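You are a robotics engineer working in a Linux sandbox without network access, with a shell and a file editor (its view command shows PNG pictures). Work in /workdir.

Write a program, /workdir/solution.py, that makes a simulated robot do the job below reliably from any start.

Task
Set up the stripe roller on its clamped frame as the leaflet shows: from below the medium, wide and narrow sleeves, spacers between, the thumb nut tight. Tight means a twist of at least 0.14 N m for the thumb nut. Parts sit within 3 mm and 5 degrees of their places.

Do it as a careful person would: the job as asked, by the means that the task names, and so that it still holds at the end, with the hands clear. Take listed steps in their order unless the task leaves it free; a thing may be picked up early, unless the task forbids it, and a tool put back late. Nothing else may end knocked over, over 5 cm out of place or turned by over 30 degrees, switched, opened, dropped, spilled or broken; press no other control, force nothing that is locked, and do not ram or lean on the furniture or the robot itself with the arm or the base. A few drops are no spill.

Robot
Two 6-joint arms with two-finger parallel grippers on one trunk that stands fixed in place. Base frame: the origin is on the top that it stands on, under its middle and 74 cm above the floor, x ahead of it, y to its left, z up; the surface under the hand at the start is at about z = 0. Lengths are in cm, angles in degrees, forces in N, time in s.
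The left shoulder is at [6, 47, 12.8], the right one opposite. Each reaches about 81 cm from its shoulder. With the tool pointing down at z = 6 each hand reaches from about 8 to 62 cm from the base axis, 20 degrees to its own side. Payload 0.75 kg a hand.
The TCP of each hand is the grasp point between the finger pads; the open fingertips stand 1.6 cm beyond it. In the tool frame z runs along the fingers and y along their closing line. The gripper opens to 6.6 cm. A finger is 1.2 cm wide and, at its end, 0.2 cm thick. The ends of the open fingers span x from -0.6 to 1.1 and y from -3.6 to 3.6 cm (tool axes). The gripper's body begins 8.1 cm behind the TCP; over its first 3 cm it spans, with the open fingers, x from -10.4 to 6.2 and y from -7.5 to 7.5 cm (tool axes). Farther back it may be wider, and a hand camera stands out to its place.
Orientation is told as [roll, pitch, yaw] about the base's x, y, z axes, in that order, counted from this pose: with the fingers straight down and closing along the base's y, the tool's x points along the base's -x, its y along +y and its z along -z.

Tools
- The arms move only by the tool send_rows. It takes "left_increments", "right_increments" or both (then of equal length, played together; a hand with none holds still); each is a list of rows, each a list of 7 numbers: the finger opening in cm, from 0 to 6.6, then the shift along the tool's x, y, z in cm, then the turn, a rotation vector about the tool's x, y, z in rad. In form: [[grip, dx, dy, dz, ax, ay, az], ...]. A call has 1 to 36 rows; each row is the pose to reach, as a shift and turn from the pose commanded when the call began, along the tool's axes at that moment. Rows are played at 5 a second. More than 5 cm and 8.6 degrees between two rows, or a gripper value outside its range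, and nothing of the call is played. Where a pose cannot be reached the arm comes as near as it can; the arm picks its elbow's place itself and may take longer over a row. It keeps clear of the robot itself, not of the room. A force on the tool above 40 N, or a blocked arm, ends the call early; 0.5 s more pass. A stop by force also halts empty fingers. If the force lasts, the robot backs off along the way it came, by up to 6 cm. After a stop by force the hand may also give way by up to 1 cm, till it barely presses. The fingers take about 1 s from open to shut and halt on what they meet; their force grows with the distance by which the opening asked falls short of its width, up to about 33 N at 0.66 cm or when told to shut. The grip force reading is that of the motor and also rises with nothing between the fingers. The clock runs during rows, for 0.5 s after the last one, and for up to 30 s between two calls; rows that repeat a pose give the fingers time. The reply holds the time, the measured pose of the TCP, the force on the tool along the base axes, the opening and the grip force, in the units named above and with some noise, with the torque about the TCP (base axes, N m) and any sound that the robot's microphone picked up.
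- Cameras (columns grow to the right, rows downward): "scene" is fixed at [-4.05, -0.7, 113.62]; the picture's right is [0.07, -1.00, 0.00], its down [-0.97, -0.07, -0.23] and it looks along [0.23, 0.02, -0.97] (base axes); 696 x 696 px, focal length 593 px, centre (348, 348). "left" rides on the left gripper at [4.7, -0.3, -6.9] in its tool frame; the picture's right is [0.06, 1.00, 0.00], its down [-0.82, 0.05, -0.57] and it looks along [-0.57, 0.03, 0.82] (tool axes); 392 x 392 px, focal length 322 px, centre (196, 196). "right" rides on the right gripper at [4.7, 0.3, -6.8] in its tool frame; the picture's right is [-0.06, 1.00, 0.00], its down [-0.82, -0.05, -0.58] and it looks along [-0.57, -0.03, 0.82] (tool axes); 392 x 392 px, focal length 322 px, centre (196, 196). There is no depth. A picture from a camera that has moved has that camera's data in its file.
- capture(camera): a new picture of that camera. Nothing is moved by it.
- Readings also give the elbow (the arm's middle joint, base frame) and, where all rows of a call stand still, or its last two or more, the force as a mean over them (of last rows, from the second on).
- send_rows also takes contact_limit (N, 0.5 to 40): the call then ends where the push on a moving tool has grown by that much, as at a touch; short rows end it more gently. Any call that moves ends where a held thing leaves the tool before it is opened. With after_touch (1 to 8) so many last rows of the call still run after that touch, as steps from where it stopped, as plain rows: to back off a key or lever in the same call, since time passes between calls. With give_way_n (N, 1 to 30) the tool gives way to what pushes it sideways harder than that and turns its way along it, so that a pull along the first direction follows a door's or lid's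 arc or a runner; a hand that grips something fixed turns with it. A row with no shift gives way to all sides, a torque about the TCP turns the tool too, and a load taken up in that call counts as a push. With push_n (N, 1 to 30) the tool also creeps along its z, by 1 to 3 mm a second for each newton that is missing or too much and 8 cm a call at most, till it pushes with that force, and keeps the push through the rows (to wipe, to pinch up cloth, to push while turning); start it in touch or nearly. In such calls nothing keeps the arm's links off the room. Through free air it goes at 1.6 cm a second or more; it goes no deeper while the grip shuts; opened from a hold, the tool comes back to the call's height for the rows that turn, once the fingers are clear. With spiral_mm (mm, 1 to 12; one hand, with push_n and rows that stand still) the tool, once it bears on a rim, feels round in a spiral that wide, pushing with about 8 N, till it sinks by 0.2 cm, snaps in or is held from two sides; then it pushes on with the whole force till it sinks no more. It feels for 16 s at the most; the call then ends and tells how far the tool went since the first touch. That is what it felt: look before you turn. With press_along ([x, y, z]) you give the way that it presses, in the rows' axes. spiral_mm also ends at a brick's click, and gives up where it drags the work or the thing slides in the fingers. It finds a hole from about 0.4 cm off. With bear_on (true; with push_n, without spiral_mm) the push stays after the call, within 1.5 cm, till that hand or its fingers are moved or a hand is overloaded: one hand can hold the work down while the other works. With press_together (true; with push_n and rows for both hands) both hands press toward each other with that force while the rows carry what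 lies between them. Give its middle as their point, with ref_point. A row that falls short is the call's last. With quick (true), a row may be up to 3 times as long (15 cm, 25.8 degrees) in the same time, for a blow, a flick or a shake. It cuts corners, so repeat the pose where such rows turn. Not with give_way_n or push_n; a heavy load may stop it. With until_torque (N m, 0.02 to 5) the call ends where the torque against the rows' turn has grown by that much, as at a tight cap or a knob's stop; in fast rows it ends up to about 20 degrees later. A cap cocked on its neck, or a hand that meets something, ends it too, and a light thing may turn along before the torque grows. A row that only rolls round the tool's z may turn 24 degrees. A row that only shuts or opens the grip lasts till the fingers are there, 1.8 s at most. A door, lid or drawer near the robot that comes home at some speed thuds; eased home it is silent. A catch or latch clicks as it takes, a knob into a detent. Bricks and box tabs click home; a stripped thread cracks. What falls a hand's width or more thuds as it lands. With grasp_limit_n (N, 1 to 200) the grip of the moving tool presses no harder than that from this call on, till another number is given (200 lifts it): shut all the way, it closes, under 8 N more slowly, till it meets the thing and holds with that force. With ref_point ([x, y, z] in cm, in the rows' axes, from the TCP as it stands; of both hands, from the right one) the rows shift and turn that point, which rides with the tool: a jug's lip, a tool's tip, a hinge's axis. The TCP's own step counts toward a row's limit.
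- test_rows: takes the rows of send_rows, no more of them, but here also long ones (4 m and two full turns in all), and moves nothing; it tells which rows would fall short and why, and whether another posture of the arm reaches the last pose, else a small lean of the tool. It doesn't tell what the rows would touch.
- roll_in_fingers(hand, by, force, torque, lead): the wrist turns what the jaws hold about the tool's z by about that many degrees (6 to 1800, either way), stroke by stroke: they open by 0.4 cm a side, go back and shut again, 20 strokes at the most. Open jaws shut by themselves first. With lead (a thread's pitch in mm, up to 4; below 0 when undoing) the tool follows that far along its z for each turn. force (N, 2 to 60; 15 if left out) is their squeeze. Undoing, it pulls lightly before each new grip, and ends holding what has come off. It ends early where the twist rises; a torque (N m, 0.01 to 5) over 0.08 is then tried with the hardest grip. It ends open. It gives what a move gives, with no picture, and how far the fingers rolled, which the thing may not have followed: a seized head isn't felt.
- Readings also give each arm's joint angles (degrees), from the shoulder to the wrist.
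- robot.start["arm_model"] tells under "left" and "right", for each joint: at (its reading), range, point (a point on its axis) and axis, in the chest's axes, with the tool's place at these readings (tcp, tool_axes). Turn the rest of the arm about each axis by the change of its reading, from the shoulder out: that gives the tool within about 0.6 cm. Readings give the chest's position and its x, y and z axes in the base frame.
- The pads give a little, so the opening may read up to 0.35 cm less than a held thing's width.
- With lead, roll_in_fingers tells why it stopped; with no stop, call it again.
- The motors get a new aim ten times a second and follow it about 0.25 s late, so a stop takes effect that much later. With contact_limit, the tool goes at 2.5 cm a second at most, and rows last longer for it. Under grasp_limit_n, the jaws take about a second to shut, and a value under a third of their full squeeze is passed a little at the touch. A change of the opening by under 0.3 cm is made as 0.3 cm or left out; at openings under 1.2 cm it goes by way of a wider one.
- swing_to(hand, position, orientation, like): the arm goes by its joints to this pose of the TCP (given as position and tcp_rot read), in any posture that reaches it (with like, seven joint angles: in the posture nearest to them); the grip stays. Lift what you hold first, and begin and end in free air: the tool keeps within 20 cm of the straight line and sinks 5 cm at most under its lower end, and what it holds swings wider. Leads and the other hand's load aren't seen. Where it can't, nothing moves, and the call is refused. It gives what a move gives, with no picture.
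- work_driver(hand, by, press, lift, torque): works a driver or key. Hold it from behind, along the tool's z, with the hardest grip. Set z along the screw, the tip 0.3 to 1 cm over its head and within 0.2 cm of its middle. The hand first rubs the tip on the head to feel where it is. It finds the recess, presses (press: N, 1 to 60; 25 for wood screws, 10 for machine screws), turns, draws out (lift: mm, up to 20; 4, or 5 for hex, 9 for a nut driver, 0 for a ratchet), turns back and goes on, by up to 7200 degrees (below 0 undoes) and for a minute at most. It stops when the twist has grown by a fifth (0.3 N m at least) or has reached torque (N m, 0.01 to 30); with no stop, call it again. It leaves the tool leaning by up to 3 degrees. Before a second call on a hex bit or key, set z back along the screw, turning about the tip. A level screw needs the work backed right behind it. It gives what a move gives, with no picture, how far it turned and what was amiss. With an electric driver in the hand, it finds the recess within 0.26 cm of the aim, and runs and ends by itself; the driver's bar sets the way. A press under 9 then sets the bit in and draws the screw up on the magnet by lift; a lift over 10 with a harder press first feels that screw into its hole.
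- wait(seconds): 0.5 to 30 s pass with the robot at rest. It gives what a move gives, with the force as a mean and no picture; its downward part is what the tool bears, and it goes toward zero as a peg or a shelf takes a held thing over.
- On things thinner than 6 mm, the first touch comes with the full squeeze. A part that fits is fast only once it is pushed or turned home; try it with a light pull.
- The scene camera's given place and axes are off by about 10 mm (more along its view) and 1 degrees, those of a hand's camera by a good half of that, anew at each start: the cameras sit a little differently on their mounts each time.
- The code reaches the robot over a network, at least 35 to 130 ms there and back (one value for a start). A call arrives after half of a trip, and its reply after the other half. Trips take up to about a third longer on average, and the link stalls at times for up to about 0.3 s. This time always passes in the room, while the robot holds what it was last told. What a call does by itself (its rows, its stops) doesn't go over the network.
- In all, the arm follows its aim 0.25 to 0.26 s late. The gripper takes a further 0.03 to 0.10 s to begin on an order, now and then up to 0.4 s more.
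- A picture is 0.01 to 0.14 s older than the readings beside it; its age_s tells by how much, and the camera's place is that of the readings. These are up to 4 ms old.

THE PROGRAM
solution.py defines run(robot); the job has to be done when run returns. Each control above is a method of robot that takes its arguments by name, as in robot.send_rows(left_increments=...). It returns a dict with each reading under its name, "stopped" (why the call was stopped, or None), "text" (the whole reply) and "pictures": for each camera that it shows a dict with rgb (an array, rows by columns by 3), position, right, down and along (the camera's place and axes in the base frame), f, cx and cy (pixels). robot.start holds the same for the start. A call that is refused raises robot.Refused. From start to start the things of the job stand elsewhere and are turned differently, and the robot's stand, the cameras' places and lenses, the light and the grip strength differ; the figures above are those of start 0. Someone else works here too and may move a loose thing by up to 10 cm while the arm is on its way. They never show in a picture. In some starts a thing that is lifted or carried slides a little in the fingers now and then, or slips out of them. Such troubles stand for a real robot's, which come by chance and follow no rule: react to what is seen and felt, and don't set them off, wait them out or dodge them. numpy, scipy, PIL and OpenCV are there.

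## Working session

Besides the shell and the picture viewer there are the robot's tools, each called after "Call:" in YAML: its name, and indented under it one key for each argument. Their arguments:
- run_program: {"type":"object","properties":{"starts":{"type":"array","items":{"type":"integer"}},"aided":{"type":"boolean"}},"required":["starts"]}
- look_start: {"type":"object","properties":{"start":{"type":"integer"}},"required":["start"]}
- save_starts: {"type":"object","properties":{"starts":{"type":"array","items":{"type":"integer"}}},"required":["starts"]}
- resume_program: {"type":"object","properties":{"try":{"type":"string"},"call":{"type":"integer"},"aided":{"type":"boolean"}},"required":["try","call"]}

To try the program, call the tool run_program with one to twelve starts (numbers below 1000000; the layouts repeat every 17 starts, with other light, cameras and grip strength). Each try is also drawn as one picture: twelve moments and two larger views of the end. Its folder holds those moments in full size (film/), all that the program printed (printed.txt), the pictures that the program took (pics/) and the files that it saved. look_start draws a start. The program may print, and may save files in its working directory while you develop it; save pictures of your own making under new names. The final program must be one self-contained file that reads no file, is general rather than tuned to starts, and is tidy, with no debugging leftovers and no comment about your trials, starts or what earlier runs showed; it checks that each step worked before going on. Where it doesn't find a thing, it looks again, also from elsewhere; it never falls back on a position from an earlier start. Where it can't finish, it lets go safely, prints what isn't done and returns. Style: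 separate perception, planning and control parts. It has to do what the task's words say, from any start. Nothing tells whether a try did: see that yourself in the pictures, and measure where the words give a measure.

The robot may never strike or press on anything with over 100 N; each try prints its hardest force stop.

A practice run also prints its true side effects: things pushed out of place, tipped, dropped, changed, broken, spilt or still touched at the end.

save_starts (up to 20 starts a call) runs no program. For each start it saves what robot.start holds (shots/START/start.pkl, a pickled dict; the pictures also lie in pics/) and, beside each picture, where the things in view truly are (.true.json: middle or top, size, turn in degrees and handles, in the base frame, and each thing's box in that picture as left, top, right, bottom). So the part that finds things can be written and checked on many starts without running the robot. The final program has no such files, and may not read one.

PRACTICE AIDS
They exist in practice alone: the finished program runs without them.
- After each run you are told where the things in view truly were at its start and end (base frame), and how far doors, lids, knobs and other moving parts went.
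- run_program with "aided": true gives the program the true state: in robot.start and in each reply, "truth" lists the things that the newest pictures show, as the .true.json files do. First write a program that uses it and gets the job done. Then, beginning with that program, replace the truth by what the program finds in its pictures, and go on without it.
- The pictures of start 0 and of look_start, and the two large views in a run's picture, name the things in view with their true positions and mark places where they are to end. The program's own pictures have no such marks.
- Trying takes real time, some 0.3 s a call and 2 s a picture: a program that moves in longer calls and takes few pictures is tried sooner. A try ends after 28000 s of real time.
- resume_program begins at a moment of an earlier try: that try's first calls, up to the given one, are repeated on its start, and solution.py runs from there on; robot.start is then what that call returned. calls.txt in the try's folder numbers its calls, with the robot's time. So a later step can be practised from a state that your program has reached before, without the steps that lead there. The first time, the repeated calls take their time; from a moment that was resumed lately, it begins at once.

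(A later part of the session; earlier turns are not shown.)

```bash
cd /workdir/dev; cat src/30_vision.py
```

```text
# ======================================================================== perception: pictures

# hue, hue tolerance (degrees) and least saturation after white balance
HUES = {"yellow": (57, 17, 0.4), "orange": (25, 9, 0.62), "blue": (220, 20, 0.3),
        "green": (133, 30, 0.25), "red": (2, 9, 0.45), "wood": (33, 8, 0.33)}


def ramp(x, low, high):
    return np.clip((x - low) / (high - low), 0, 1)


def lookup(image, uv):
    """Bilinear samples of an image at points of any leading shape; zero outside it."""
    flat = uv.reshape(len(uv), -1, 2).astype(np.float32)
    return cv2.remap(image, flat, None, cv2.INTER_LINEAR).reshape(uv.shape[:-1] + image.shape[2:])


def edge_directions(channels):
    """Edge direction as a doubled angle, of length near 1 on a clear edge."""
    gx = cv2.Sobel(channels, cv2.CV_32F, 1, 0) / 8
    gy = cv2.Sobel(channels, cv2.CV_32F, 0, 1) / 8
    xx, xy, yy = (gx * gx).sum(2), (gx * gy).sum(2), (gy * gy).sum(2)
    return np.dstack([xx - yy, 2 * xy]) / (xx + yy + 0.04)[..., None]


def camera_pose(picture):
    left, _, right = np.linalg.svd(np.column_stack([picture[k] for k in ("right", "down", "along")]))
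    return Pose(picture["position"], left @ right)


class View:
    """A picture, its camera's pose, and the pixels that something in front makes useless."""

    def __init__(self, picture, pose=None):
        self.rgb = np.asarray(picture["rgb"], np.float32)
        self.pose = pose or camera_pose(picture)
        self.f = picture["f"]
        self.centre = np.array([picture["cx"], picture["cy"]]) - 0.5
        self.clear = np.zeros(self.rgb.shape[:2], np.float32)
        self.clear[3:-3, 3:-3] = 1
        self._colours = {}

    def project(self, points):
        q = self.pose.local(points)
        return self.f * q[..., :2] / np.maximum(q[..., 2:], 0.5) + self.centre

    def on_level(self, uv, height):
        """Where the rays through pixels meet a level plane."""
        uv = np.asarray(uv, float)
        rays = np.concatenate([(uv - self.centre) / self.f, np.ones_like(uv[..., :1])], -1) @ self.pose.R.T
        return self.pose.p + rays * (height - self.pose.p[2]) / np.minimum(rays[..., 2:], -1e-3)

    def without(self, hulls, margin=2):
        """The same view with the outlines of some convex bodies (corner lists) masked."""
        other = object.__new__(View)
        other.__dict__.update(self.__dict__, clear=self.clear.copy())
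        for corners in hulls:
            corners = corners[self.pose.local(corners)[:, 2] > 0.5]
            if len(corners) > 2:
                outline = cv2.convexHull(np.round(self.project(corners)).astype(np.int32))
                cv2.fillConvexPoly(other.clear, outline, 0)
                cv2.polylines(other.clear, [outline], True, 0, 2 * margin + 1)
        return other

    @cached_property
    def channels(self):
        """Brightness and two colour differences, on a scale with even noise."""
        r, g, b = np.moveaxis(np.sqrt(self.rgb + 8), 2, 0)
        return cv2.GaussianBlur(np.dstack([(r + g + b) / 3, 0.8 * (r - g), 0.8 * b - 0.4 * (r + g)]),
                                (0, 0), 0.7)

    @cached_property
    def edges(self):
        return edge_directions(self.channels)

    @cached_property
    def hsv(self):
        """Hue, saturation and value, with the commonest dull colour as grey of value 1."""
        smooth = cv2.GaussianBlur(self.rgb, (0, 0), 0.9) + 2
        value = smooth.max(2)
        dull = (smooth.min(2) > 0.68 * value) & (value > 50) & (value < 235)
        if dull.sum() < 100:
            dull[:] = True
        cast = np.median(smooth[dull] / smooth[dull].mean(1, keepdims=True), 0)
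        return cv2.cvtColor((smooth / cast / np.median(value[dull])).astype(np.float32), cv2.COLOR_RGB2HSV)

    def colour(self, name):
        """How well each pixel suits a colour, from 0 to 1."""
        if name not in self._colours:
            hue, saturation, value = np.moveaxis(self.hsv, 2, 0)
            dull = 1 - ramp(saturation, 0.25, 0.4)
            if name in HUES:
                middle, tolerance, least = HUES[name]
                off = np.abs((hue - middle + 180) % 360 - 180)
                suits = (1 - ramp(off, tolerance - 3, tolerance + 3)) * ramp(saturation, least - 0.1, least + 0.05)
                if name == "yellow":    # glare bleaches it
                    red_green = self.rgb[..., :2].min(2)
                    suits = np.maximum(suits, ramp(red_green, 215, 232) * ramp(red_green - self.rgb[..., 2], -15, 45))
            elif name == "black":
                suits = (1 - ramp(value, 0.55, 1.0)) * (1 - ramp(saturation, 0.4, 0.55))
            elif name == "white":
                suits = dull * ramp(value, 0.45, 1.3)
            elif name == "print":
                busy = cv2.GaussianBlur(np.linalg.norm(self.edges, axis=2), (0, 0), 5)
                straight = np.linalg.norm(cv2.GaussianBlur(self.edges, (0, 0), 5), axis=2)
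                suits = ramp(busy - straight, 0.08, 0.25) * cv2.GaussianBlur(dull * ramp(value, 0.9, 1.3), (0, 0), 3)
            else:
                suits = dull * ramp(value, 0.15, 0.4)
            self._colours[name] = suits.astype(np.float32)
        return self._colours[name]


# ======================================================================== perception: shapes

class Shape:
    """Turned bodies on one axis, boxes, and loose straight edges, in their own frame."""

    def __init__(self, bodies=(), boxes=(), lines=(), patches=()):
        self.bodies = bodies      # (section, colour or None)
        self.boxes = boxes        # only hide things
        self.lines = lines        # (start, end)
        self.patches = patches    # (points, colour)

    def hides(self, eye, points):
        """Which points the shape hides from the eye."""
        ray = points - eye
        ray = np.where(np.abs(ray) < 1e-9, 1e-9, ray)
        reach = 1 - 0.06 / np.linalg.norm(ray, axis=1)
        hidden = np.zeros(len(points), bool)
        for low, high in self.boxes:
            t = (np.array([low, high])[:, None] - eye) / ray
            enter, leave = t.min(0).max(1), t.max(0).min(1)
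            hidden |= (enter < np.minimum(leave, reach - 0.01)) & (leave > 0)
        if not self.bodies:
            return hidden
        faces = np.vstack([np.hstack([s, np.roll(s, -1, 0)]) for s, _ in self.bodies])
        flat = np.abs(faces[:, 1] - faces[:, 3]) < 1e-6
        a, b, c, rise = (ray[:, :2] ** 2).sum(1), ray[:, :2] @ eye[:2], eye[:2] @ eye[:2], ray[:, 2]
        r0, h0, r1, _ = faces[flat].T[..., None]
        t = (h0 - eye[2]) / rise
        r = np.sqrt(np.maximum(a * t * t + 2 * b * t + c, 0))
        hidden |= ((t > 0) & (t < reach) & ((r - r0) * (r - r1) < 0)).any(0)
        r0, h0, r1, h1 = faces[~flat].T[..., None]
        slope = (r1 - r0) / (h1 - h0)
        at_eye = r0 + slope * (eye[2] - h0)
        a, b, c = a - (slope * rise) ** 2 + 1e-9, b - at_eye * slope * rise, c - at_eye ** 2
        root = np.sqrt(np.maximum(b * b - a * c, 0))
        for t in ((-b - root) / a, (-b + root) / a):
            h = eye[2] + t * rise
            hidden |= ((root > 0) & (t > 0) & (t < reach) & ((h - h0) * (h - h1) < 0)).any(0)
        return hidden

    def outline(self, eye, f):
        """Visible edge points about 3 px apart: rows of place, direction and weight."""
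        rows = []

        def add_line(start, end):
            seen = f * angle_between(start - eye, end - eye)
            count = int(np.clip(seen / 3, 1, 80))
            share = (np.arange(count)[:, None] + 0.5) / count
            rows.append(np.hstack([start + share * (end - start), np.tile([*unit(end - start), 1], (count, 1))]))

        for start, end in self.lines:
            add_line(np.array(start, float), np.array(end, float))
        facing, away = np.arctan2(eye[1], eye[0]), np.hypot(eye[0], eye[1])
        for section, _ in self.bodies:
            step = np.roll(section, -1, 0) - section
            normal = unit(np.column_stack([step[:, 1], -step[:, 0]]))
            for i, (r, h) in enumerate(section):
                if r <= 0:
                    continue
                count = int(np.clip(2 * r * f / np.hypot(away, eye[2] - h), 12, 120))
                angle = np.arange(count) * 2 * np.pi / count
                to_eye = np.column_stack([away * np.cos(angle) - r, np.full(count, eye[2] - h)])
                before, after = to_eye @ normal[i - 1] > 0, to_eye @ normal[i] > 0
                at_wall = min(abs(normal[i - 1, 1]), abs(normal[i, 1])) < 0.1
                weight = np.where(before != after, 1.0, 0.4 * (before & at_wall))
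                cos, sin, zero = np.cos(angle + facing), np.sin(angle + facing), np.zeros(count)
                rows.append(np.column_stack([r * cos, r * sin, zero + h, -sin, cos, zero, weight])[weight > 0])
                if normal[i, 0] > 0.99 and away > r:
                    for side in (-1, 1):
                        foot = r * heading(facing + side * np.arccos(r / away)) + h * UP
                        add_line(foot, foot + step[i, 1] * UP)
        rows = np.vstack(rows)
        return rows[~self.hides(eye, rows[:, :3])]

    def surface(self, eye):
        """Visible points on the faces, by colour."""
        found = list(self.patches)
        around = np.array([heading(a) for a in np.arange(16) * np.pi / 8])
        for section, colour in self.bodies:
            spots = [a + (b - a) * (k + 0.5) / n for a, b in zip(section, np.roll(section, -1, 0))
                     for n in [int(np.linalg.norm(b - a) / 1.5 + 0.85)] for k in range(n)]
            if colour:
                found.append((np.vstack([r * around + h * UP for r, h in spots if r > 0]), colour))
        return [(points[~self.hides(eye, points)], colour) for points, colour in found]


def loop(corners):
    return list(zip(corners, np.roll(corners, -1, 0)))


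def top_of(box):
    return box_corners(*box)[[1, 3, 7, 5]]


def spread(corners, count=5):
    """Points inside a parallelogram."""
    shares = (np.arange(count) + 0.5) / count
    return np.array([corners[0] + u * (corners[1] - corners[0]) + v * (corners[3] - corners[0])
                     for u, v in product(shares, shares)])


def part_shape(part):
    return Shape([(part.section, part.colour)])


def roller_shape(fitted):
    """The frame with the parts that are on its rod."""
    bodies = [(ROD_SECTION, None), (WASHER_SECTION, None)]
    bodies += [(part.section + [0, part.seat], part.colour) for part in fitted]
    handle = np.array([[0, y, HANDLE[1][2] + 0.02] for y in (-10.5, -11.5, -12.5, -13.5, -19.0, -20.0)])
    return Shape(bodies, (POST, HANDLE), loop(top_of(BOARD)) + loop(top_of(POST)),
                 [(spread(top_of(BOARD)), "wood"), (spread(top_of(POST), 3), "wood"), (handle, "red")])


def stack_shape(fitted):
    """The parts on the rod without it: until the upper cap is on they may lean a little."""
    return Shape([(part.section + [0, part.seat], part.colour) for part in fitted])


def leaflet_page():
    (back, high), half = LEAFLET_RIDGE, LEAFLET_HALF_WIDTH
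    return np.array([[0, -half, 0], [0, half, 0], [back, half, high], [back, -half, high]], float)


def fingers_shape(width):
    """The edges of both fingers that their own camera sees."""
    lines = []
    for side in (-1, 1):
        tip, near, far = (finger_slice(side, width, back) for back in (0, 2.3, 5.5))
        lines += [(tip[0], tip[1]), (tip[1], far[1]), (tip[3], near[3]), (tip[0], near[0])]
    return Shape(lines=lines)


def finger_hulls(tool, width):
    return [tool.place(np.vstack([finger_slice(side, width, back) for back in (0, 2, 4.5, 6, 7.5)]))
            for side in (-1, 1)]


# ======================================================================== perception: fitting

@dataclass
class Guess:
    """Where a shape may be: spreads of shift and turn along its own axes, about a pivot."""
    pose: Pose
    shift: tuple
    tilt: float
    spin: float = 0.0
    pivot: tuple = (0, 0, 0)

    @property
    def spreads(self):
        return np.maximum([*np.broadcast_to(self.shift, 3), self.tilt, self.tilt, self.spin], 1e-5)

    def moved(self, x):
        rotation, pivot = turn(x[3:]), np.array(self.pivot, float)
        return self.pose @ Pose(x[:3] + pivot - rotation @ pivot, rotation)


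@dataclass
class Fit:
    pose: Pose
    covariance: np.ndarray   # of the pivot's shift and of the turn, in base axes
    pivot: np.ndarray
    support: float           # share of the visible outline that lies on an edge
    colour: float            # how well the faces have their colour
    seen: float              # share of the outline that is in view
    length: float            # of that outline, in steps of about 3 px
    score: float

    def covariance_at(self, point):
        """Covariance of the shift at another point of the shape, and of the turn."""
        carry = np.eye(6)
        carry[:3, 3:] = np.cross(point - self.pivot, np.eye(3))
        return carry @ self.covariance @ carry.T


def traced(view, shape, pose, pivot, screens):
    """The outline in the picture: own points, weights, pixels, normals, and how a move shifts them."""
    rows = shape.outline(pose.local(view.pose.p), view.f)
    points = pose.place(rows[:, :3])
    keep = view.pose.local(points)[:, 2] > 1
    for other, where in screens:
        keep &= ~other.hides(where.local(view.pose.p), where.local(points))
    rows, points = rows[keep], points[keep]
    uv = view.project(points)
    along = unit(view.project(points + 0.01 * rows[:, 3:6] @ pose.R.T) - uv)
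    normal = np.column_stack([-along[:, 1], along[:, 0]])
    depth = view.pose.local(points)[:, 2:]
    pull = np.hstack([normal * view.f, -((uv - view.centre) * normal).sum(1, keepdims=True)]) / depth
    pull = pull @ view.pose.R.T @ pose.R
    return rows[:, :3], rows[:, 6], uv, normal, np.hstack([pull, np.cross(rows[:, :3] - pivot, pull)])


def nearest_edges(view, uv, normal, span):
    """Offset along each normal to the most fitting edge, and that edge's strength."""
    offsets = np.arange(-span - 1, span + 1.25, 0.5)
    across = np.column_stack([normal[:, 1], -normal[:, 0]])
    centres = uv[:, None] + offsets[:, None] * normal[:, None]
    limit = np.array(view.clear.shape[::-1]) - 1
    values = sum(lookup(view.channels, np.clip(centres + k * across[:, None], 0, limit)) for k in (-1, 0, 1)) / 3
    slope = np.linalg.norm(values[:, 2:] - values[:, :-2], axis=2)
    before, here, after, offsets = slope[:, :-2], slope[:, 1:-1], slope[:, 2:], offsets[2:-2]
    peaks = here * (here >= before) * (here > after)
    best = np.arange(len(uv)), (np.sqrt(peaks) * np.exp(-0.5 * (offsets / span) ** 2)).argmax(1)
    bend = np.minimum(before[best] - 2 * here[best] + after[best], -1e-6)
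    return offsets[best[1]] + 0.5 * np.clip(0.5 * (before[best] - after[best]) / bend, -1, 1), peaks[best]


def candidates(view, shape, guess, screens, count, budget):
    """Best moves from a grid over the guess's spread, and the grid's step in pixels."""
    points, weight, uv, normal, jacobian = traced(view, shape, guess.pose, guess.pivot, screens)
    near = np.flatnonzero((np.abs(uv - view.centre) < view.centre + 30).all(1))
    if len(near) < 8:
        return [], 0
    near = near[np.linspace(0, len(near) - 1, min(len(near), 150)).astype(int)]
    points, weight, normal = points[near], weight[near], normal[near]
    scaled = jacobian[near] * guess.spreads
    power, modes = np.linalg.eigh(scaled.T @ scaled / len(near))
    sizes, step = np.sqrt(np.maximum(power, 1e-9)), 1.5
    while np.prod(2 * np.floor(2.6 * sizes / step) + 1) > budget:
        step *= 1.1
    axes = [np.arange(-n, n + 1) * step / size for size in sizes for n in [int(2.6 * size / step)]]
    grid = np.stack(np.meshgrid(*axes), -1).reshape(-1, 6)
    grid = grid[(grid ** 2).sum(1) < 9]
    moves = grid @ modes.T * guess.spreads
    edges = cv2.GaussianBlur(view.edges * view.clear[..., None], (0, 0), 0.6 * step)
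    wanted = np.column_stack([normal[:, 0] ** 2 - normal[:, 1] ** 2, 2 * normal[:, 0] * normal[:, 1]])
    wanted *= weight[:, None] / weight.sum() * max(1.0, 0.5 * step)
    faces = [face for face in shape.surface(guess.pose.local(view.pose.p)) if len(face[0])]
    to_camera, pivot = view.pose.inverse() @ guess.pose, np.array(guess.pivot, float)
    scores = -0.004 * (grid ** 2).sum(1)
    for start in range(0, len(grid), 4000):
        chunk = slice(start, start + 4000)
        spins = (to_camera.R @ turn(moves[chunk, 3:])).astype(np.float32)
        origins = to_camera.place(moves[chunk, :3] + pivot).astype(np.float32)

        def pixels(own):
            q = (own - pivot).astype(np.float32) @ spins.transpose(0, 2, 1) + origins[:, None]
            return q[..., :2] / np.maximum(q[..., 2:], 0.5) * np.float32(view.f) + view.centre.astype(np.float32)

        scores[chunk] += lookup(edges, pixels(points)).reshape(len(spins), -1) @ wanted.ravel()
        for own, colour in faces:
            suits = lookup(view.colour(colour) * view.clear, pixels(own[::len(own) // 30 + 1]))
            scores[chunk] += 0.4 * suits.mean(1) / len(faces)
    best = []
    for _ in range(count):
        k = scores.argmax()
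        if np.isfinite(scores[k]):
            best.append(moves[k])
            scores[np.linalg.norm((grid - grid[k]) * sizes, axis=1) < 1.8 * step] = -np.inf
    return best, step


def refine(view, shape, guess, x, span, screens):
    """Pull the outline onto the picture's edges, starting from move x."""
    prior = np.diag(guess.spreads ** -2.0)
    spans = [s for s in (12, 9, 7, 5, 4, 3, 2.5) if s <= span] + [2, 2, 1.5, 1.5]
    for span in spans:
        pose = guess.moved(x)
        _, weight, uv, normal, jacobian = traced(view, shape, pose, guess.pivot, screens)
        clear = lookup(view.clear, uv) > 0.99 if len(uv) else np.zeros(0, bool)
        if clear.sum() < 8:
            return None
        seen = weight[clear].sum() / weight.sum()
        weight, jacobian = weight[clear], jacobian[clear]
        offset, strength = nearest_edges(view, uv[clear], normal[clear], span)
        sure = ramp(strength, 0.06, 0.25)
        trust = weight * sure * min(1.0, 60 / weight.sum()) / 0.35 ** 2
        change = np.zeros(6)
        for _ in range(5):
            miss = offset - jacobian @ change
            robust = trust / (1 + (miss / (0.28 * span)) ** 2)
            information = jacobian.T @ (jacobian * robust[:, None]) + prior
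            change += np.linalg.solve(information, jacobian.T @ (robust * miss) - prior @ (x + change))
        x = x + change
    pose = guess.moved(x)
    support = float(weight @ (sure * np.exp(-(miss / 1.0) ** 2)) / weight.sum())
    suits = []
    for own, colour in shape.surface(pose.local(view.pose.p)):
        uv = view.project(pose.place(own))
        if len(uv):
            suits += list(lookup(view.colour(colour), uv)[lookup(view.clear, uv) > 0.99])
    colour = float(np.mean(suits)) if suits else 0.5
    to_base = np.kron(np.eye(2), pose.R)
    score = (support + 0.4 * colour) * min(1.0, seen / 0.5) ** 0.25 - 0.004 * x @ prior @ x
    return Fit(pose, to_base @ np.linalg.inv(information) @ to_base.T, pose.place(guess.pivot),
               support, colour, seen, weight.sum(), score)


def best_fit(fits):
    return max(filter(None, fits), key=lambda fit: fit.score, default=None)


def best_seen(fits):
    """Among fits from several views."""
    return max(filter(None, fits), key=lambda fit: fit.support * fit.seen, default=None)


def fit_shape(view, shape, guess, screens=(), count=4, budget=40000):
    """The best fit of a shape near a guess, or None. Screens are (shape, pose) in front of it."""
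    moves, step = candidates(view, shape, guess, screens, count, budget)
    return best_fit(refine(view, shape, guess, x, 1.5 * step + 1, screens) for x in moves)


def fit_with_care(view, shape, guess, screens=()):
    """The same, but a weak fit is bettered by a finer search and by searches round what that finds."""
    best = fit_shape(view, shape, guess, screens)
    for count in range(4):
        if not best or best.support > 0.75:
            break
        fit = fit_shape(view, shape, guess, screens, count=12, budget=150000)
        if fit and fit.score > best.score + 0.02:
            best = fit
        elif count or np.max(guess.shift) < 0.8:
            break
        guess = replace(guess, pose=best.pose, shift=np.minimum(guess.shift, 0.8))
    return best
```

```bash
cd /workdir/dev; for f in build.py dbg.py ex2.py ex3.py t16.py resume.py ed.py lg fm.py rw.py; do echo "=== $f"; cat $f; done
```

```text
=== build.py
import glob,sys
src=''.join(open(f).read() for f in sorted(glob.glob('/workdir/dev/src/*.py'))).rstrip()+'\n'
open('/workdir/dev/sol.py','w').write(src)
if len(sys.argv)>1:
    extra=''.join(open('/workdir/dev/'+f).read() for f in sys.argv[1:] if f!='final')
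    open('/workdir/solution.py','w').write(src+extra)
=== dbg.py


# ---------------------------------------------------------------- development hooks
import sys as _sys, time as _time, pickle as _pickle, os as _os, traceback as _tb
_sys.path.insert(0, '/workdir/dev')
import viz as _viz
_log = open('log.txt', 'w'); _print = print; _brief = []
def print(*a, **k):
    _print(*a, file=_log, flush=True, **k)
    if str(a[0]).startswith(('Trying', 'Giving', 'Not done', 'Done', 'CRASH', 'END', '   SOUND', '>')): _print('[%d]' % _D['calls'], *(a if not a[0].startswith('CRASH') else (a[0], a[1][-160:])))
np.set_printoptions(precision=2, suppress=True, linewidth=200)
class _S: traced = staticmethod(traced); lookup = staticmethod(lookup); nearest_edges = staticmethod(nearest_edges)
_D = dict(n=0, pic=0, truth=None, moves=[], ims={}, t0=_time.time(), fits=[], calls=0, raw={})
_os.makedirs('fit', exist_ok=True)
def _wrap(owner, name):
    def deco(f):
        old = owner[name] if isinstance(owner, dict) else getattr(owner, name)
        new = lambda *a, **k: f(old, *a, **k)
        owner.__setitem__(name, new) if isinstance(owner, dict) else setattr(owner, name, new)
    return deco
@_wrap(Link, 'picture')
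def _(old, self, camera):
    rep = self.robot.capture(camera=camera); _D['calls'] += 1; _D['pic'] = _D['calls']; _D['cam'] = camera; _D['truth'] = rep.get('truth')
    q = rep['pictures'][camera]; _D['raw']['%03d_%s' % (_D['pic'], camera)] = dict(q, rgb=cv2.imencode('.png', np.asarray(q['rgb']))[1])
    return q
@_wrap(Link, 'call')
def _(old, self, name, **k):
    r = old(self, name, **k); _D['calls'] += 1; _D['truth'] = r.get('truth')
    if r.get('sound') or 'sound' in r['text'] or 'heard' in r['text']: print('   SOUND[%d]' % _D['calls'], [l for l in r['text'].split('\n') if 'sound' in l or 'heard' in l])
    if r['stopped'] or name != 'send_rows' or 'push_n' in k or 'short' in r['text']: print('   [%d] %s stopped=%s | %s' % (_D['calls'], name, r['stopped'], [l[:200] for l in r['text'].split('\n') if 'short' in l]))
    return r
@_wrap(globals(), 'fit_shape')
def _(old, view, shape, guess, screens=(), **k):
    t = _time.time(); f = old(view, shape, guess, screens, **k)
    if view.rgb.shape[0] > 500 or k.get('budget', 99999) < 10001: return f
    who = _sys._getframe(2).f_code.co_name; key = '%03d_%s' % (_D['pic'], _D.get('cam'))
    txt = '%s %s' % (who, 'None' if not f else 's%.2f c%.2f v%.2f' % (f.support, f.colour, f.seen))
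    print('     fit', key, txt, '' if not f else 'd %s tilt %s' % (f.pivot - guess.pose.place(guess.pivot), f.pose.axis[:2] / DEG), '%.1fs' % (_time.time() - t))
    n = _D['ims'].get(key, (None, 0)); im = _viz.overlay(_S, view, [(shape, f.pose if f else guess.pose, screens)], text='\n' * n[1] + key + ' ' + txt, im=n[0])
    _D['ims'] = {key: (im, n[1] + 1)}; cv2.imwrite('fit/%s.jpg' % key, im)
    _D['fits'].append(dict(key=key, f=view.f, who=who, cam=(view.pose.p, view.pose.R), clear=np.packbits(view.clear > .5), shape=shape.__dict__, screens=[(s.__dict__, p.p, p.R) for s, p in screens],
                           guess=(guess.pose.p, guess.pose.R, guess.shift, guess.tilt, guess.spin, guess.pivot), fit=f and (f.pose.p, f.pose.R, f.support, f.colour)))
    return f
@_wrap(Arm, 'follow')
def _(old, self, way, *a, **k):
    L = self.linkage; rec = dict(side=self.side, n=len(way), prev=L.angles(way[-2]) - self.offsets if len(way) > 1 else L.angles(self.read), q0=L.angles(self.read), a0=L.angles(self.aim), t0=self.sag, goal=L.angles(way[-1]) - self.offsets, load=bool(self.load))
    r = old(self, way, *a, **k); rec.update(q1=L.angles(self.read), a1=L.angles(self.aim), t1=self.sag, stopped=r, call=_D['calls']); _D['moves'].append(rec)
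    print('     mv[%d] %s n%d %s err %s %s lead %s F %s w %.2f' % (_D['calls'], self.side[0], len(way), _sys._getframe(3).f_code.co_name, self.miss(way[-1]), np.round(turn_vector(self.tool.R @ way[-1].R.T) / DEG, 1), self.aim.p - self.read.p, self.reading('force'), self.width))
    return r
@_wrap(Arm, 'settle')
def _(old, self, goal, *a, **k):
    c = _D['calls']; r = old(self, goal, *a, **k); print('     st[%d] %s calls %d miss %s askew %.1f bend %.0f' % (_D['calls'], self.side[0], _D['calls'] - c, self.miss(goal), np.linalg.norm(turn_vector(goal.R @ self.tool.R.T)) / DEG, self.linkage.angles(self.read)[2] / DEG)); return r
@_wrap(Arm, 'learn')
def _(old, self, fit, height, *a):
    r = old(self, fit, height, *a); print('     learn', self.side, self.offsets / DEG, 'left tilt', r.axis[:2] / DEG, 'pos', r.p); return r
@_wrap(Arm, 'find_mount')
def _(old, self):
    m = self.mount; r = old(self); print('   mount', self.side, r, self.mount.p - m.p, turn_vector(self.mount.R @ m.R.T) / DEG); return r
@_wrap(Arm, 'set_grip')
def _(old, self, opening, **k):
    old(self, opening, **k); print('   grip[%d]' % _D['calls'], self.side, opening, '->', self.width, self.reading('finger_force'))
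@_wrap(Arm, 'spin')
def _(old, self, to, *a, **k):
    r = old(self, to, *a, **k); print('   spin[%d] %.0f twist %.2f w %.2f' % (_D['calls'], self.spin_angle / DEG, self.twist, self.width), self.reading('force'), _truth('nut', 'yaw')); return r
for _n in ('find_stray', 'find_on_rod'):
    @_wrap(globals(), _n)
    def _(old, view, part, *a):
        t = _time.time(); f = old(view, part, *a); key = '%03d_%s' % (_D['pic'], _D.get('cam'))
        txt = '%s %s' % (old.__name__, 'None' if not f else 's%.2f c%.2f v%.2f' % (f.support, f.colour, f.seen))
        print('     fit', key, txt, '' if not f else (f.pose.p, f.pose.axis), '%.1fs' % (_time.time() - t), _truth(part.name))
        _D.setdefault('strays', []).append(dict(key=key, who=old.__name__, part=part.name, cam=(view.pose.p, view.pose.R), clear=np.packbits(view.clear > .5), truth=_D['truth'], frame=a[-1] and (a[-1].p, a[-1].R)))
        cv2.imwrite('fit/%s.jpg' % key, _viz.overlay(_S, view, [(part_shape(part), f.pose, ())] if f else [], text=key + ' ' + txt))
        return f
for _n in ('plan_part', 'plan_relay'):
    @_wrap(globals(), _n)
    def _(old, *a, **k):
        r = old(*a, **k); print('PLAN', a[2].name, r); return r
@_wrap(Job, 'sight_on_rod')
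def _(old, self, arm, part):
    r = old(self, arm, part); print('SEAT', part.name, r and r.p - self.room.frame.p - part.seat * UP, _truth(part.name)); return r
@_wrap(globals(), 'fused')
def _(old, offsets):
    r = old(offsets); sc = np.array([1, 1, 1, 1 / DEG, 1 / DEG])
    print('   OFFSET', r[0][:5] * sc, '%.2f' % r[1], '<-', *[o[:5] * sc for o, _ in offsets])
    return r
def _truth(name, what='tilt'):
    T = _D['truth'] or []; T = T['things'] if isinstance(T, dict) else T
    return [(t['centre'], t.get(what)) for t in T if all(w in t['name'] for w in name.split())]
@_wrap(Job, 'measure')
def _(old, self, arm, height, *a):
    r = old(self, arm, height, *a); print('   measured at', round(height, 2), 'truth', _truth(arm.load[0].name), 'grip', arm.load[1].place(arm.load[0].grip_height * UP), arm.load[1].axis / DEG); return r
for _n in [n for n in ('survey', 'pick', 'put_on', 'get_ready', 'put_down', 'screw_on', 'clear_hand', 'search_rod', 'search_table', 'go_on_screwing') if hasattr(Job, n)]:
    def _mk(n):
        @_wrap(Job, n)
        def _(old, self, *a, **k):
            print('== %s call %d sim %.0f real %.0f' % (n, _D['calls'], self.link.readings['time_s'], _time.time() - _D['t0']))
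            r = old(self, *a, **k)
            if n.startswith('search'): print('>' + n, a[0].name, r and (r.p, np.round(r.axis, 2)), 'truth', _truth(a[0].name))
            if n == 'survey': print('   room', self.room.frame and self.room.frame.p, {p.name.split()[0]: q.p[:2].round(1).tolist() for p, q in self.room.loose.items()})
            return r
    _mk(_n)
class _P(_pickle.Pickler):
    def persistent_id(self, o):
        if isinstance(o, Part): return ('part', o.name)
        if isinstance(o, Link): return ('link', 0)
        if isinstance(o, type) and o.__name__ in globals() and globals()[o.__name__] is o and o.__module__ == Job.__module__: return ('cls', o.__name__)
def _U(f, link):
    class U(_pickle.Unpickler):
        def persistent_load(self, k): return link if k[0] == 'link' else globals()[k[1]] if k[0] == 'cls' else [p for p in LEAFLET_ORDER if p.name == k[1]][0]
    return U(f).load()
def _save(job):
    _os.makedirs('state', exist_ok=True)
    _P(open('state/%03d.pkl' % _D['calls'], 'wb')).dump(job.__dict__)
for _n in [n for n in ('scene', 'put_on', 'screw_on') if hasattr(Job, n)]:
    @_wrap(Job, _n)
    def _(old, self, *a, **k):
        _save(self); return old(self, *a, **k)
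@_wrap(globals(), 'run')
def _(old, robot):
    if robot.start['time_s'] < 0.5: return old(robot)
    g = {}; exec(open('/workdir/dev/resume.py').read(), globals(), g)
    job = object.__new__(Job); job.__dict__.update(_U(open(g['STATE'], 'rb'), Link(robot))); _D['calls'] = int(g['STATE'][-7:-4])
    g['go'](job)
@_wrap(globals(), 'run')
def _(old, robot):
    try: old(robot)
    except Exception: print('CRASH', _tb.format_exc())
    finally:
        _pickle.dump(dict(strays=_D.get('strays'), moves=_D['moves'], fits=_D['fits'], raw=_D['raw']), open('dbg.pkl', 'wb')); print('END calls', _D['calls'], 'real %.0f' % (_time.time() - _D['t0']))
@_wrap(globals(), 'persist')
def _(old, step, *a):
    def st(*b):
        try: return step(*b)
        except Exception as e:
            if not isinstance(e, Trouble): print('CRASH caught', _tb.format_exc())
            raise
    return old(st, *a)
=== ex2.py

# dev experiment: let parts fall on the carry, then find them and stand them up again
def _exp(robot):
    job = Job(robot); job.get_ready(0); room = job.room; rng = np.random.default_rng(int(abs(robot.start['left_position'][0]) * 1000 + abs(robot.start['right_position'][1]) * 77))
    parts = [TUBE] + [LEAFLET_ORDER[i] for i in rng.permutation([0, 2, 3, 4, 5, 6, 7, 8])]
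    for part in parts:
        try:
            job.locate(part, False)
            plan = plan_part(job.arms, room, part, [], False) or plan_relay(job.arms, room, part, []); arm = job.arms[plan.side]
            job.pick(arm, part, plan.pick_azimuth, plan.tilt)
            goal = arm.holding(arm.frame.place((ROD_TIP + 2.9) * UP), plan.put_azimuth) if plan.place is None else arm.holding(plan.place + 5 * UP, plan.put_azimuth)
            way = route(Space(arm.linkage, job.obstacles(arm), arm.width, arm.load), arm.tool, goal); k = rng.integers(3, max(4, len(way) - 2))
            arm.follow(way[:k]); at = arm.held.p; arm.grip = OPEN; arm.follow(way[k:k + 2]); arm.grip = 1.0
            job.clear_hand(arm); job.park(); job.link.picture('scene')
            print('>DROP', part.name, 'from', at.round(0), _truth(part.name))
            pose = job.locate(part, False)
            if not stands(pose) and not room.is_at_rod(pose):
                plan = plan_relay(job.arms, room, part, []); job.carry_out(part, plan); job.park(); job.link.picture('scene')
                print('>STOOD', part.name, _truth(part.name))
            if room.is_at_rod(pose): room.loose.pop(part)
        except Trouble as e:
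            print('>FAIL', part.name, e)
            for a in job.arms.values(): job.clear_hand(a)
def run(robot):
    try: _exp(robot)
    except Exception: print('CRASH', _tb.format_exc())
    finally:
        _pickle.dump(dict(strays=_D.get('strays'), moves=_D['moves'], fits=_D['fits'], raw=_D['raw']), open('dbg.pkl', 'wb')); print('END calls', _D['calls'], 'real %.0f' % (_time.time() - _D['t0']))
=== ex3.py

# dev experiment: faults put into the real job
_F = dict(rng=None, todo=None)
@_wrap(Job, 'get_ready')
def _(old, self, *a):
    s = self.link.robot.start; rng = _F['rng'] = np.random.default_rng(int(abs(s['left_position'][0]) * 1000 + abs(s['right_position'][1]) * 77))
    k = rng.permutation(9); kinds = ['drop', 'drop', 'perch', 'seat']
    _F['todo'] = {LEAFLET_ORDER[i]: kind for i, kind in zip(k, kinds)}; _F['nut'] = int(rng.integers(1, 7))
    return old(self, *a)
def _lose(job, arm, what):
    part = arm.load[0]; at = arm.held.p; arm.set_grip(OPEN) if what == 'perch' else None; arm.grip = 1.0; arm.send([arm.aim] * 5) if what == 'drop' else None
    job.link.picture('scene'); print('>' + what.upper(), part.name, 'from', at.round(0), _truth(part.name)); raise Trouble('injected')
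@_wrap(Job, 'travel')
def _(old, self, arm, goal, *a, **k):
    if arm.load and _F['todo'].get(arm.load[0]) == 'drop' and np.linalg.norm(goal.p - arm.tool.p) > 12 and goal.p[2] > 15:
        del _F['todo'][arm.load[0]]
        way = route(Space(arm.linkage, self.obstacles(arm), arm.width, arm.load), arm.tool, goal); n = _F['rng'].integers(3, max(4, len(way) - 2))
        arm.follow(way[:n]); arm.grip = OPEN; arm.follow(way[n:n + 2]); _lose(self, arm, 'drop')
    return old(self, arm, goal, *a, **k)
@_wrap(Job, 'line_up')
def _(old, self, arm, height, tol):
    r = old(self, arm, height, tol); part = arm.load[0]
    if tol < 0.1 and _F['todo'].get(part) == 'perch':
        del _F['todo'][part]
        arm.settle(r.shifted([0.3 * (part.entry < ROD_TIP), 0, -0.2]), 0.1, 0.2); _lose(self, arm, 'perch')
    return r
@_wrap(Job, 'check_seat')
def _(old, self, arm, part):
    if _F['todo'].get(part) == 'seat':
        del _F['todo'][part]; raise Trouble('injected seat doubt ' + part.name)
    return old(self, arm, part)
@_wrap(Job, 'regrip_nut')
def _(old, self, *a):
    _F['nut'] -= 1
    if _F['nut'] == 0: raise Trouble('injected nut trouble')
    return old(self, *a)
=== t16.py
from load import *
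from sol import *
import sys,os
np.set_printoptions(precision=2,suppress=True,linewidth=200)
def waist(part): return part.section[part.section[:,0]>part.radius-0.05,1].mean()
for run in sorted(glob.glob('/workdir/runs/03[45]_*')):
    D=pickle.load(open(run+'/dbg.pkl','rb')); out=[]
    L=[]
    for f in D['fits']:
        if f['who']=='sight_part' and f['fit'] and np.max(f['guess'][2])>1:
            sec,col=f['shape']['bodies'][0]
            if col in('grey','orange'): L.append((f,[p for p in LEAFLET_ORDER if p.colour==col][0],Pose(*f['fit'][:2])))
    for f in D['strays'] or []:
        if f['who']=='find_stray' and 'cap' in f['part']:
            p=[p for p in LEAFLET_ORDER if p.name==f['part']][0]; r=find_stray(view_of(D,f),p,Pose(*f['frame']))
            if r and r.support>0.6: L.append((f,p,r.pose))
    for f,p,pose in L:
        v=view_of(D,f); w=waist(p)*UP
        a,b=[fit_shape(v,part_shape(p),Guess(q,0.25,2*DEG,pivot=w),budget=4000) for q in (pose,pose@Pose(2*w,about_y(np.pi)))]
        if a and b: print(os.path.basename(run),f['key'],f['who'][:6],p.name[:6],'ax %.2f'%pose.axis[2],'s %.2f %.2f len %.0f %.0f ev %.0f %.0f'%(a.support,b.support,a.length,b.length,a.length*(a.support-.5),b.length*(b.support-.5)),'%.2f'%((b.length*(b.support-.5)-a.length*(a.support-.5))/min(a.length,b.length)))
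=== resume.py
STATE='/workdir/runs/018_start1/state/253.pkl'
def go(job):
    arm=job.arms['right']; R=job.link.robot; L=arm.linkage; w=job.arms['left']
    for a in (arm,w): a.sag=np.zeros(6); a.aim=a.read
    job.park(); rng=np.random.default_rng(0); out=[]
    def test(tools):
        rows=[[6.0,*map(float,(arm.aim.inverse()@t).p),*map(float,turn_vector((arm.aim.inverse()@t).R))] for t in tools]
        return R.test_rows(right_increments=rows)['text']
    far={'a':balls(np.array([[99,99,99.]]))}
    def sample(kind,n,draw,obst,lo,hi):
        k=0
        while k<n:
            t=draw()
            if L.ease(t)<0.3 or not lo<Space(L,obst).gap(t)<hi: continue
            swing,away,rise=L.wrist(t); mid=L.with_wrist(swing,max(away-3,30) if kind!='arm' else 25,22 if kind!='arm' else 32,t.R)
            out.append((kind,t.p,t.R,test([mid,t]),(w.read.p,w.read.R))); k+=1
    def foot():
        p=L.shoulder*[1,1,0]+rng.uniform(13,26)*heading(rng.uniform(-0.3,1.8))
        return grasp(GREEN,p+rng.choice([0,0,7])*UP,L.bearing(p)+rng.uniform(-2,2),rng.uniform(0,42)*DEG)
    def trunk():
        p=rng.uniform(7,18)*heading(rng.uniform(-1.5,0.8))
        return grasp(GREEN,p+rng.choice([0,0,7])*UP,L.bearing(p)+rng.uniform(-2,2),rng.uniform(0,42)*DEG)
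    sample('foot',160,foot,far,0.5,5)
    sample('trunk',120,trunk,{'t':job.room.obstacles()['trunk']},0,5)
    job.travel(w,grasp(GREEN,job.room.frame.place(22*UP),-1.1,28*DEG))
    def watch():
        p=job.room.frame.place(rng.uniform(18,24)*UP)
        return aimed(arm.mount,p,L.bearing(p)+rng.uniform(-0.9,0.9),rng.uniform(10,50)*DEG,rng.uniform(12,22))
    sample('arm',100,watch,{'o':arm_balls(w.linkage,w.read,OPEN)},0,5)
    _pickle.dump(out,open('self.pkl','wb'))
=== ed.py
def sub(f,a,b,n=1):
    import glob
    f=glob.glob('/workdir/dev/src/%s*'%f)[0] if f[0].isdigit() else f
    s=open(f).read(); assert s.count(a)>=1,(f,a); assert n==0 or s.count(a)==n,(f,a,s.count(a)); open(f,'w').write(s.replace(a,b))
def between(f,a,b,new):
    import glob
    f=glob.glob('/workdir/dev/src/%s*'%f)[0]; s=open(f).read(); i=s.index(a); j=s.index(b,i+1) if b else len(s); open(f,'w').write(s[:i]+new+s[j:])
=== lg
#!/bin/bash
awk -v a=$2 -v b=$3 'match($0,/(mv|st|grip|spin|   )\[[0-9]+\]|fit [0-9]+/){s=substr($0,RSTART,RLENGTH); gsub(/[^0-9]/,"",s); n=s+0} n>=a&&n<=b' /workdir/runs/$1*/log.txt | sed 's/  */ /g' | cut -c1-${4:-170}
=== fm.py
import sys,glob,cv2,numpy as np,os
ims=[]
for a in sys.argv[1:]:
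    r,ns=a.split(':'); have={int(os.path.basename(f).split('_')[0]):f for f in glob.glob('/workdir/runs/%s_start%s/fit/*.jpg'%tuple(r.split('.')))}
    for n in ns.split(','): ims.append(cv2.imread(have[min(have,key=lambda h:abs(h-int(n)))]))
cols=min(4,len(ims))
while len(ims)%cols: ims.append(ims[0]*0)
cv2.imwrite('/workdir/dev/s.png',np.vstack([np.hstack(ims[i:i+cols]) for i in range(0,len(ims),cols)]))
=== rw.py
import sys,cv2,numpy as np
from load import *
ims=[];C={}
for a in sys.argv[1:]:
    r,ns=a.split(':'); r='%s_start%s/../%s_start%s'%(tuple(r.split('.'))*2); D=load(r); have={int(k.split('_')[0]):k for k in D['raw']}
    for n in ns.split(','):
        k=have[min(have,key=lambda h:abs(h-int(n)))]; im=cv2.imdecode(D['raw'][k]['rgb'],1)[...,::-1]; im=cv2.resize(np.ascontiguousarray(im),(392,392)); im=(255*(im/255.)**.75).astype(np.uint8); cv2.putText(im,k,(5,385),0,.5,(0,255,255),1); ims.append(im)
cols=min(4,len(ims))
while len(ims)%cols: ims.append(ims[0]*0)
cv2.imwrite('/workdir/dev/s.png',np.vstack([np.hstack(ims[i:i+cols]) for i in range(0,len(ims),cols)]))
```

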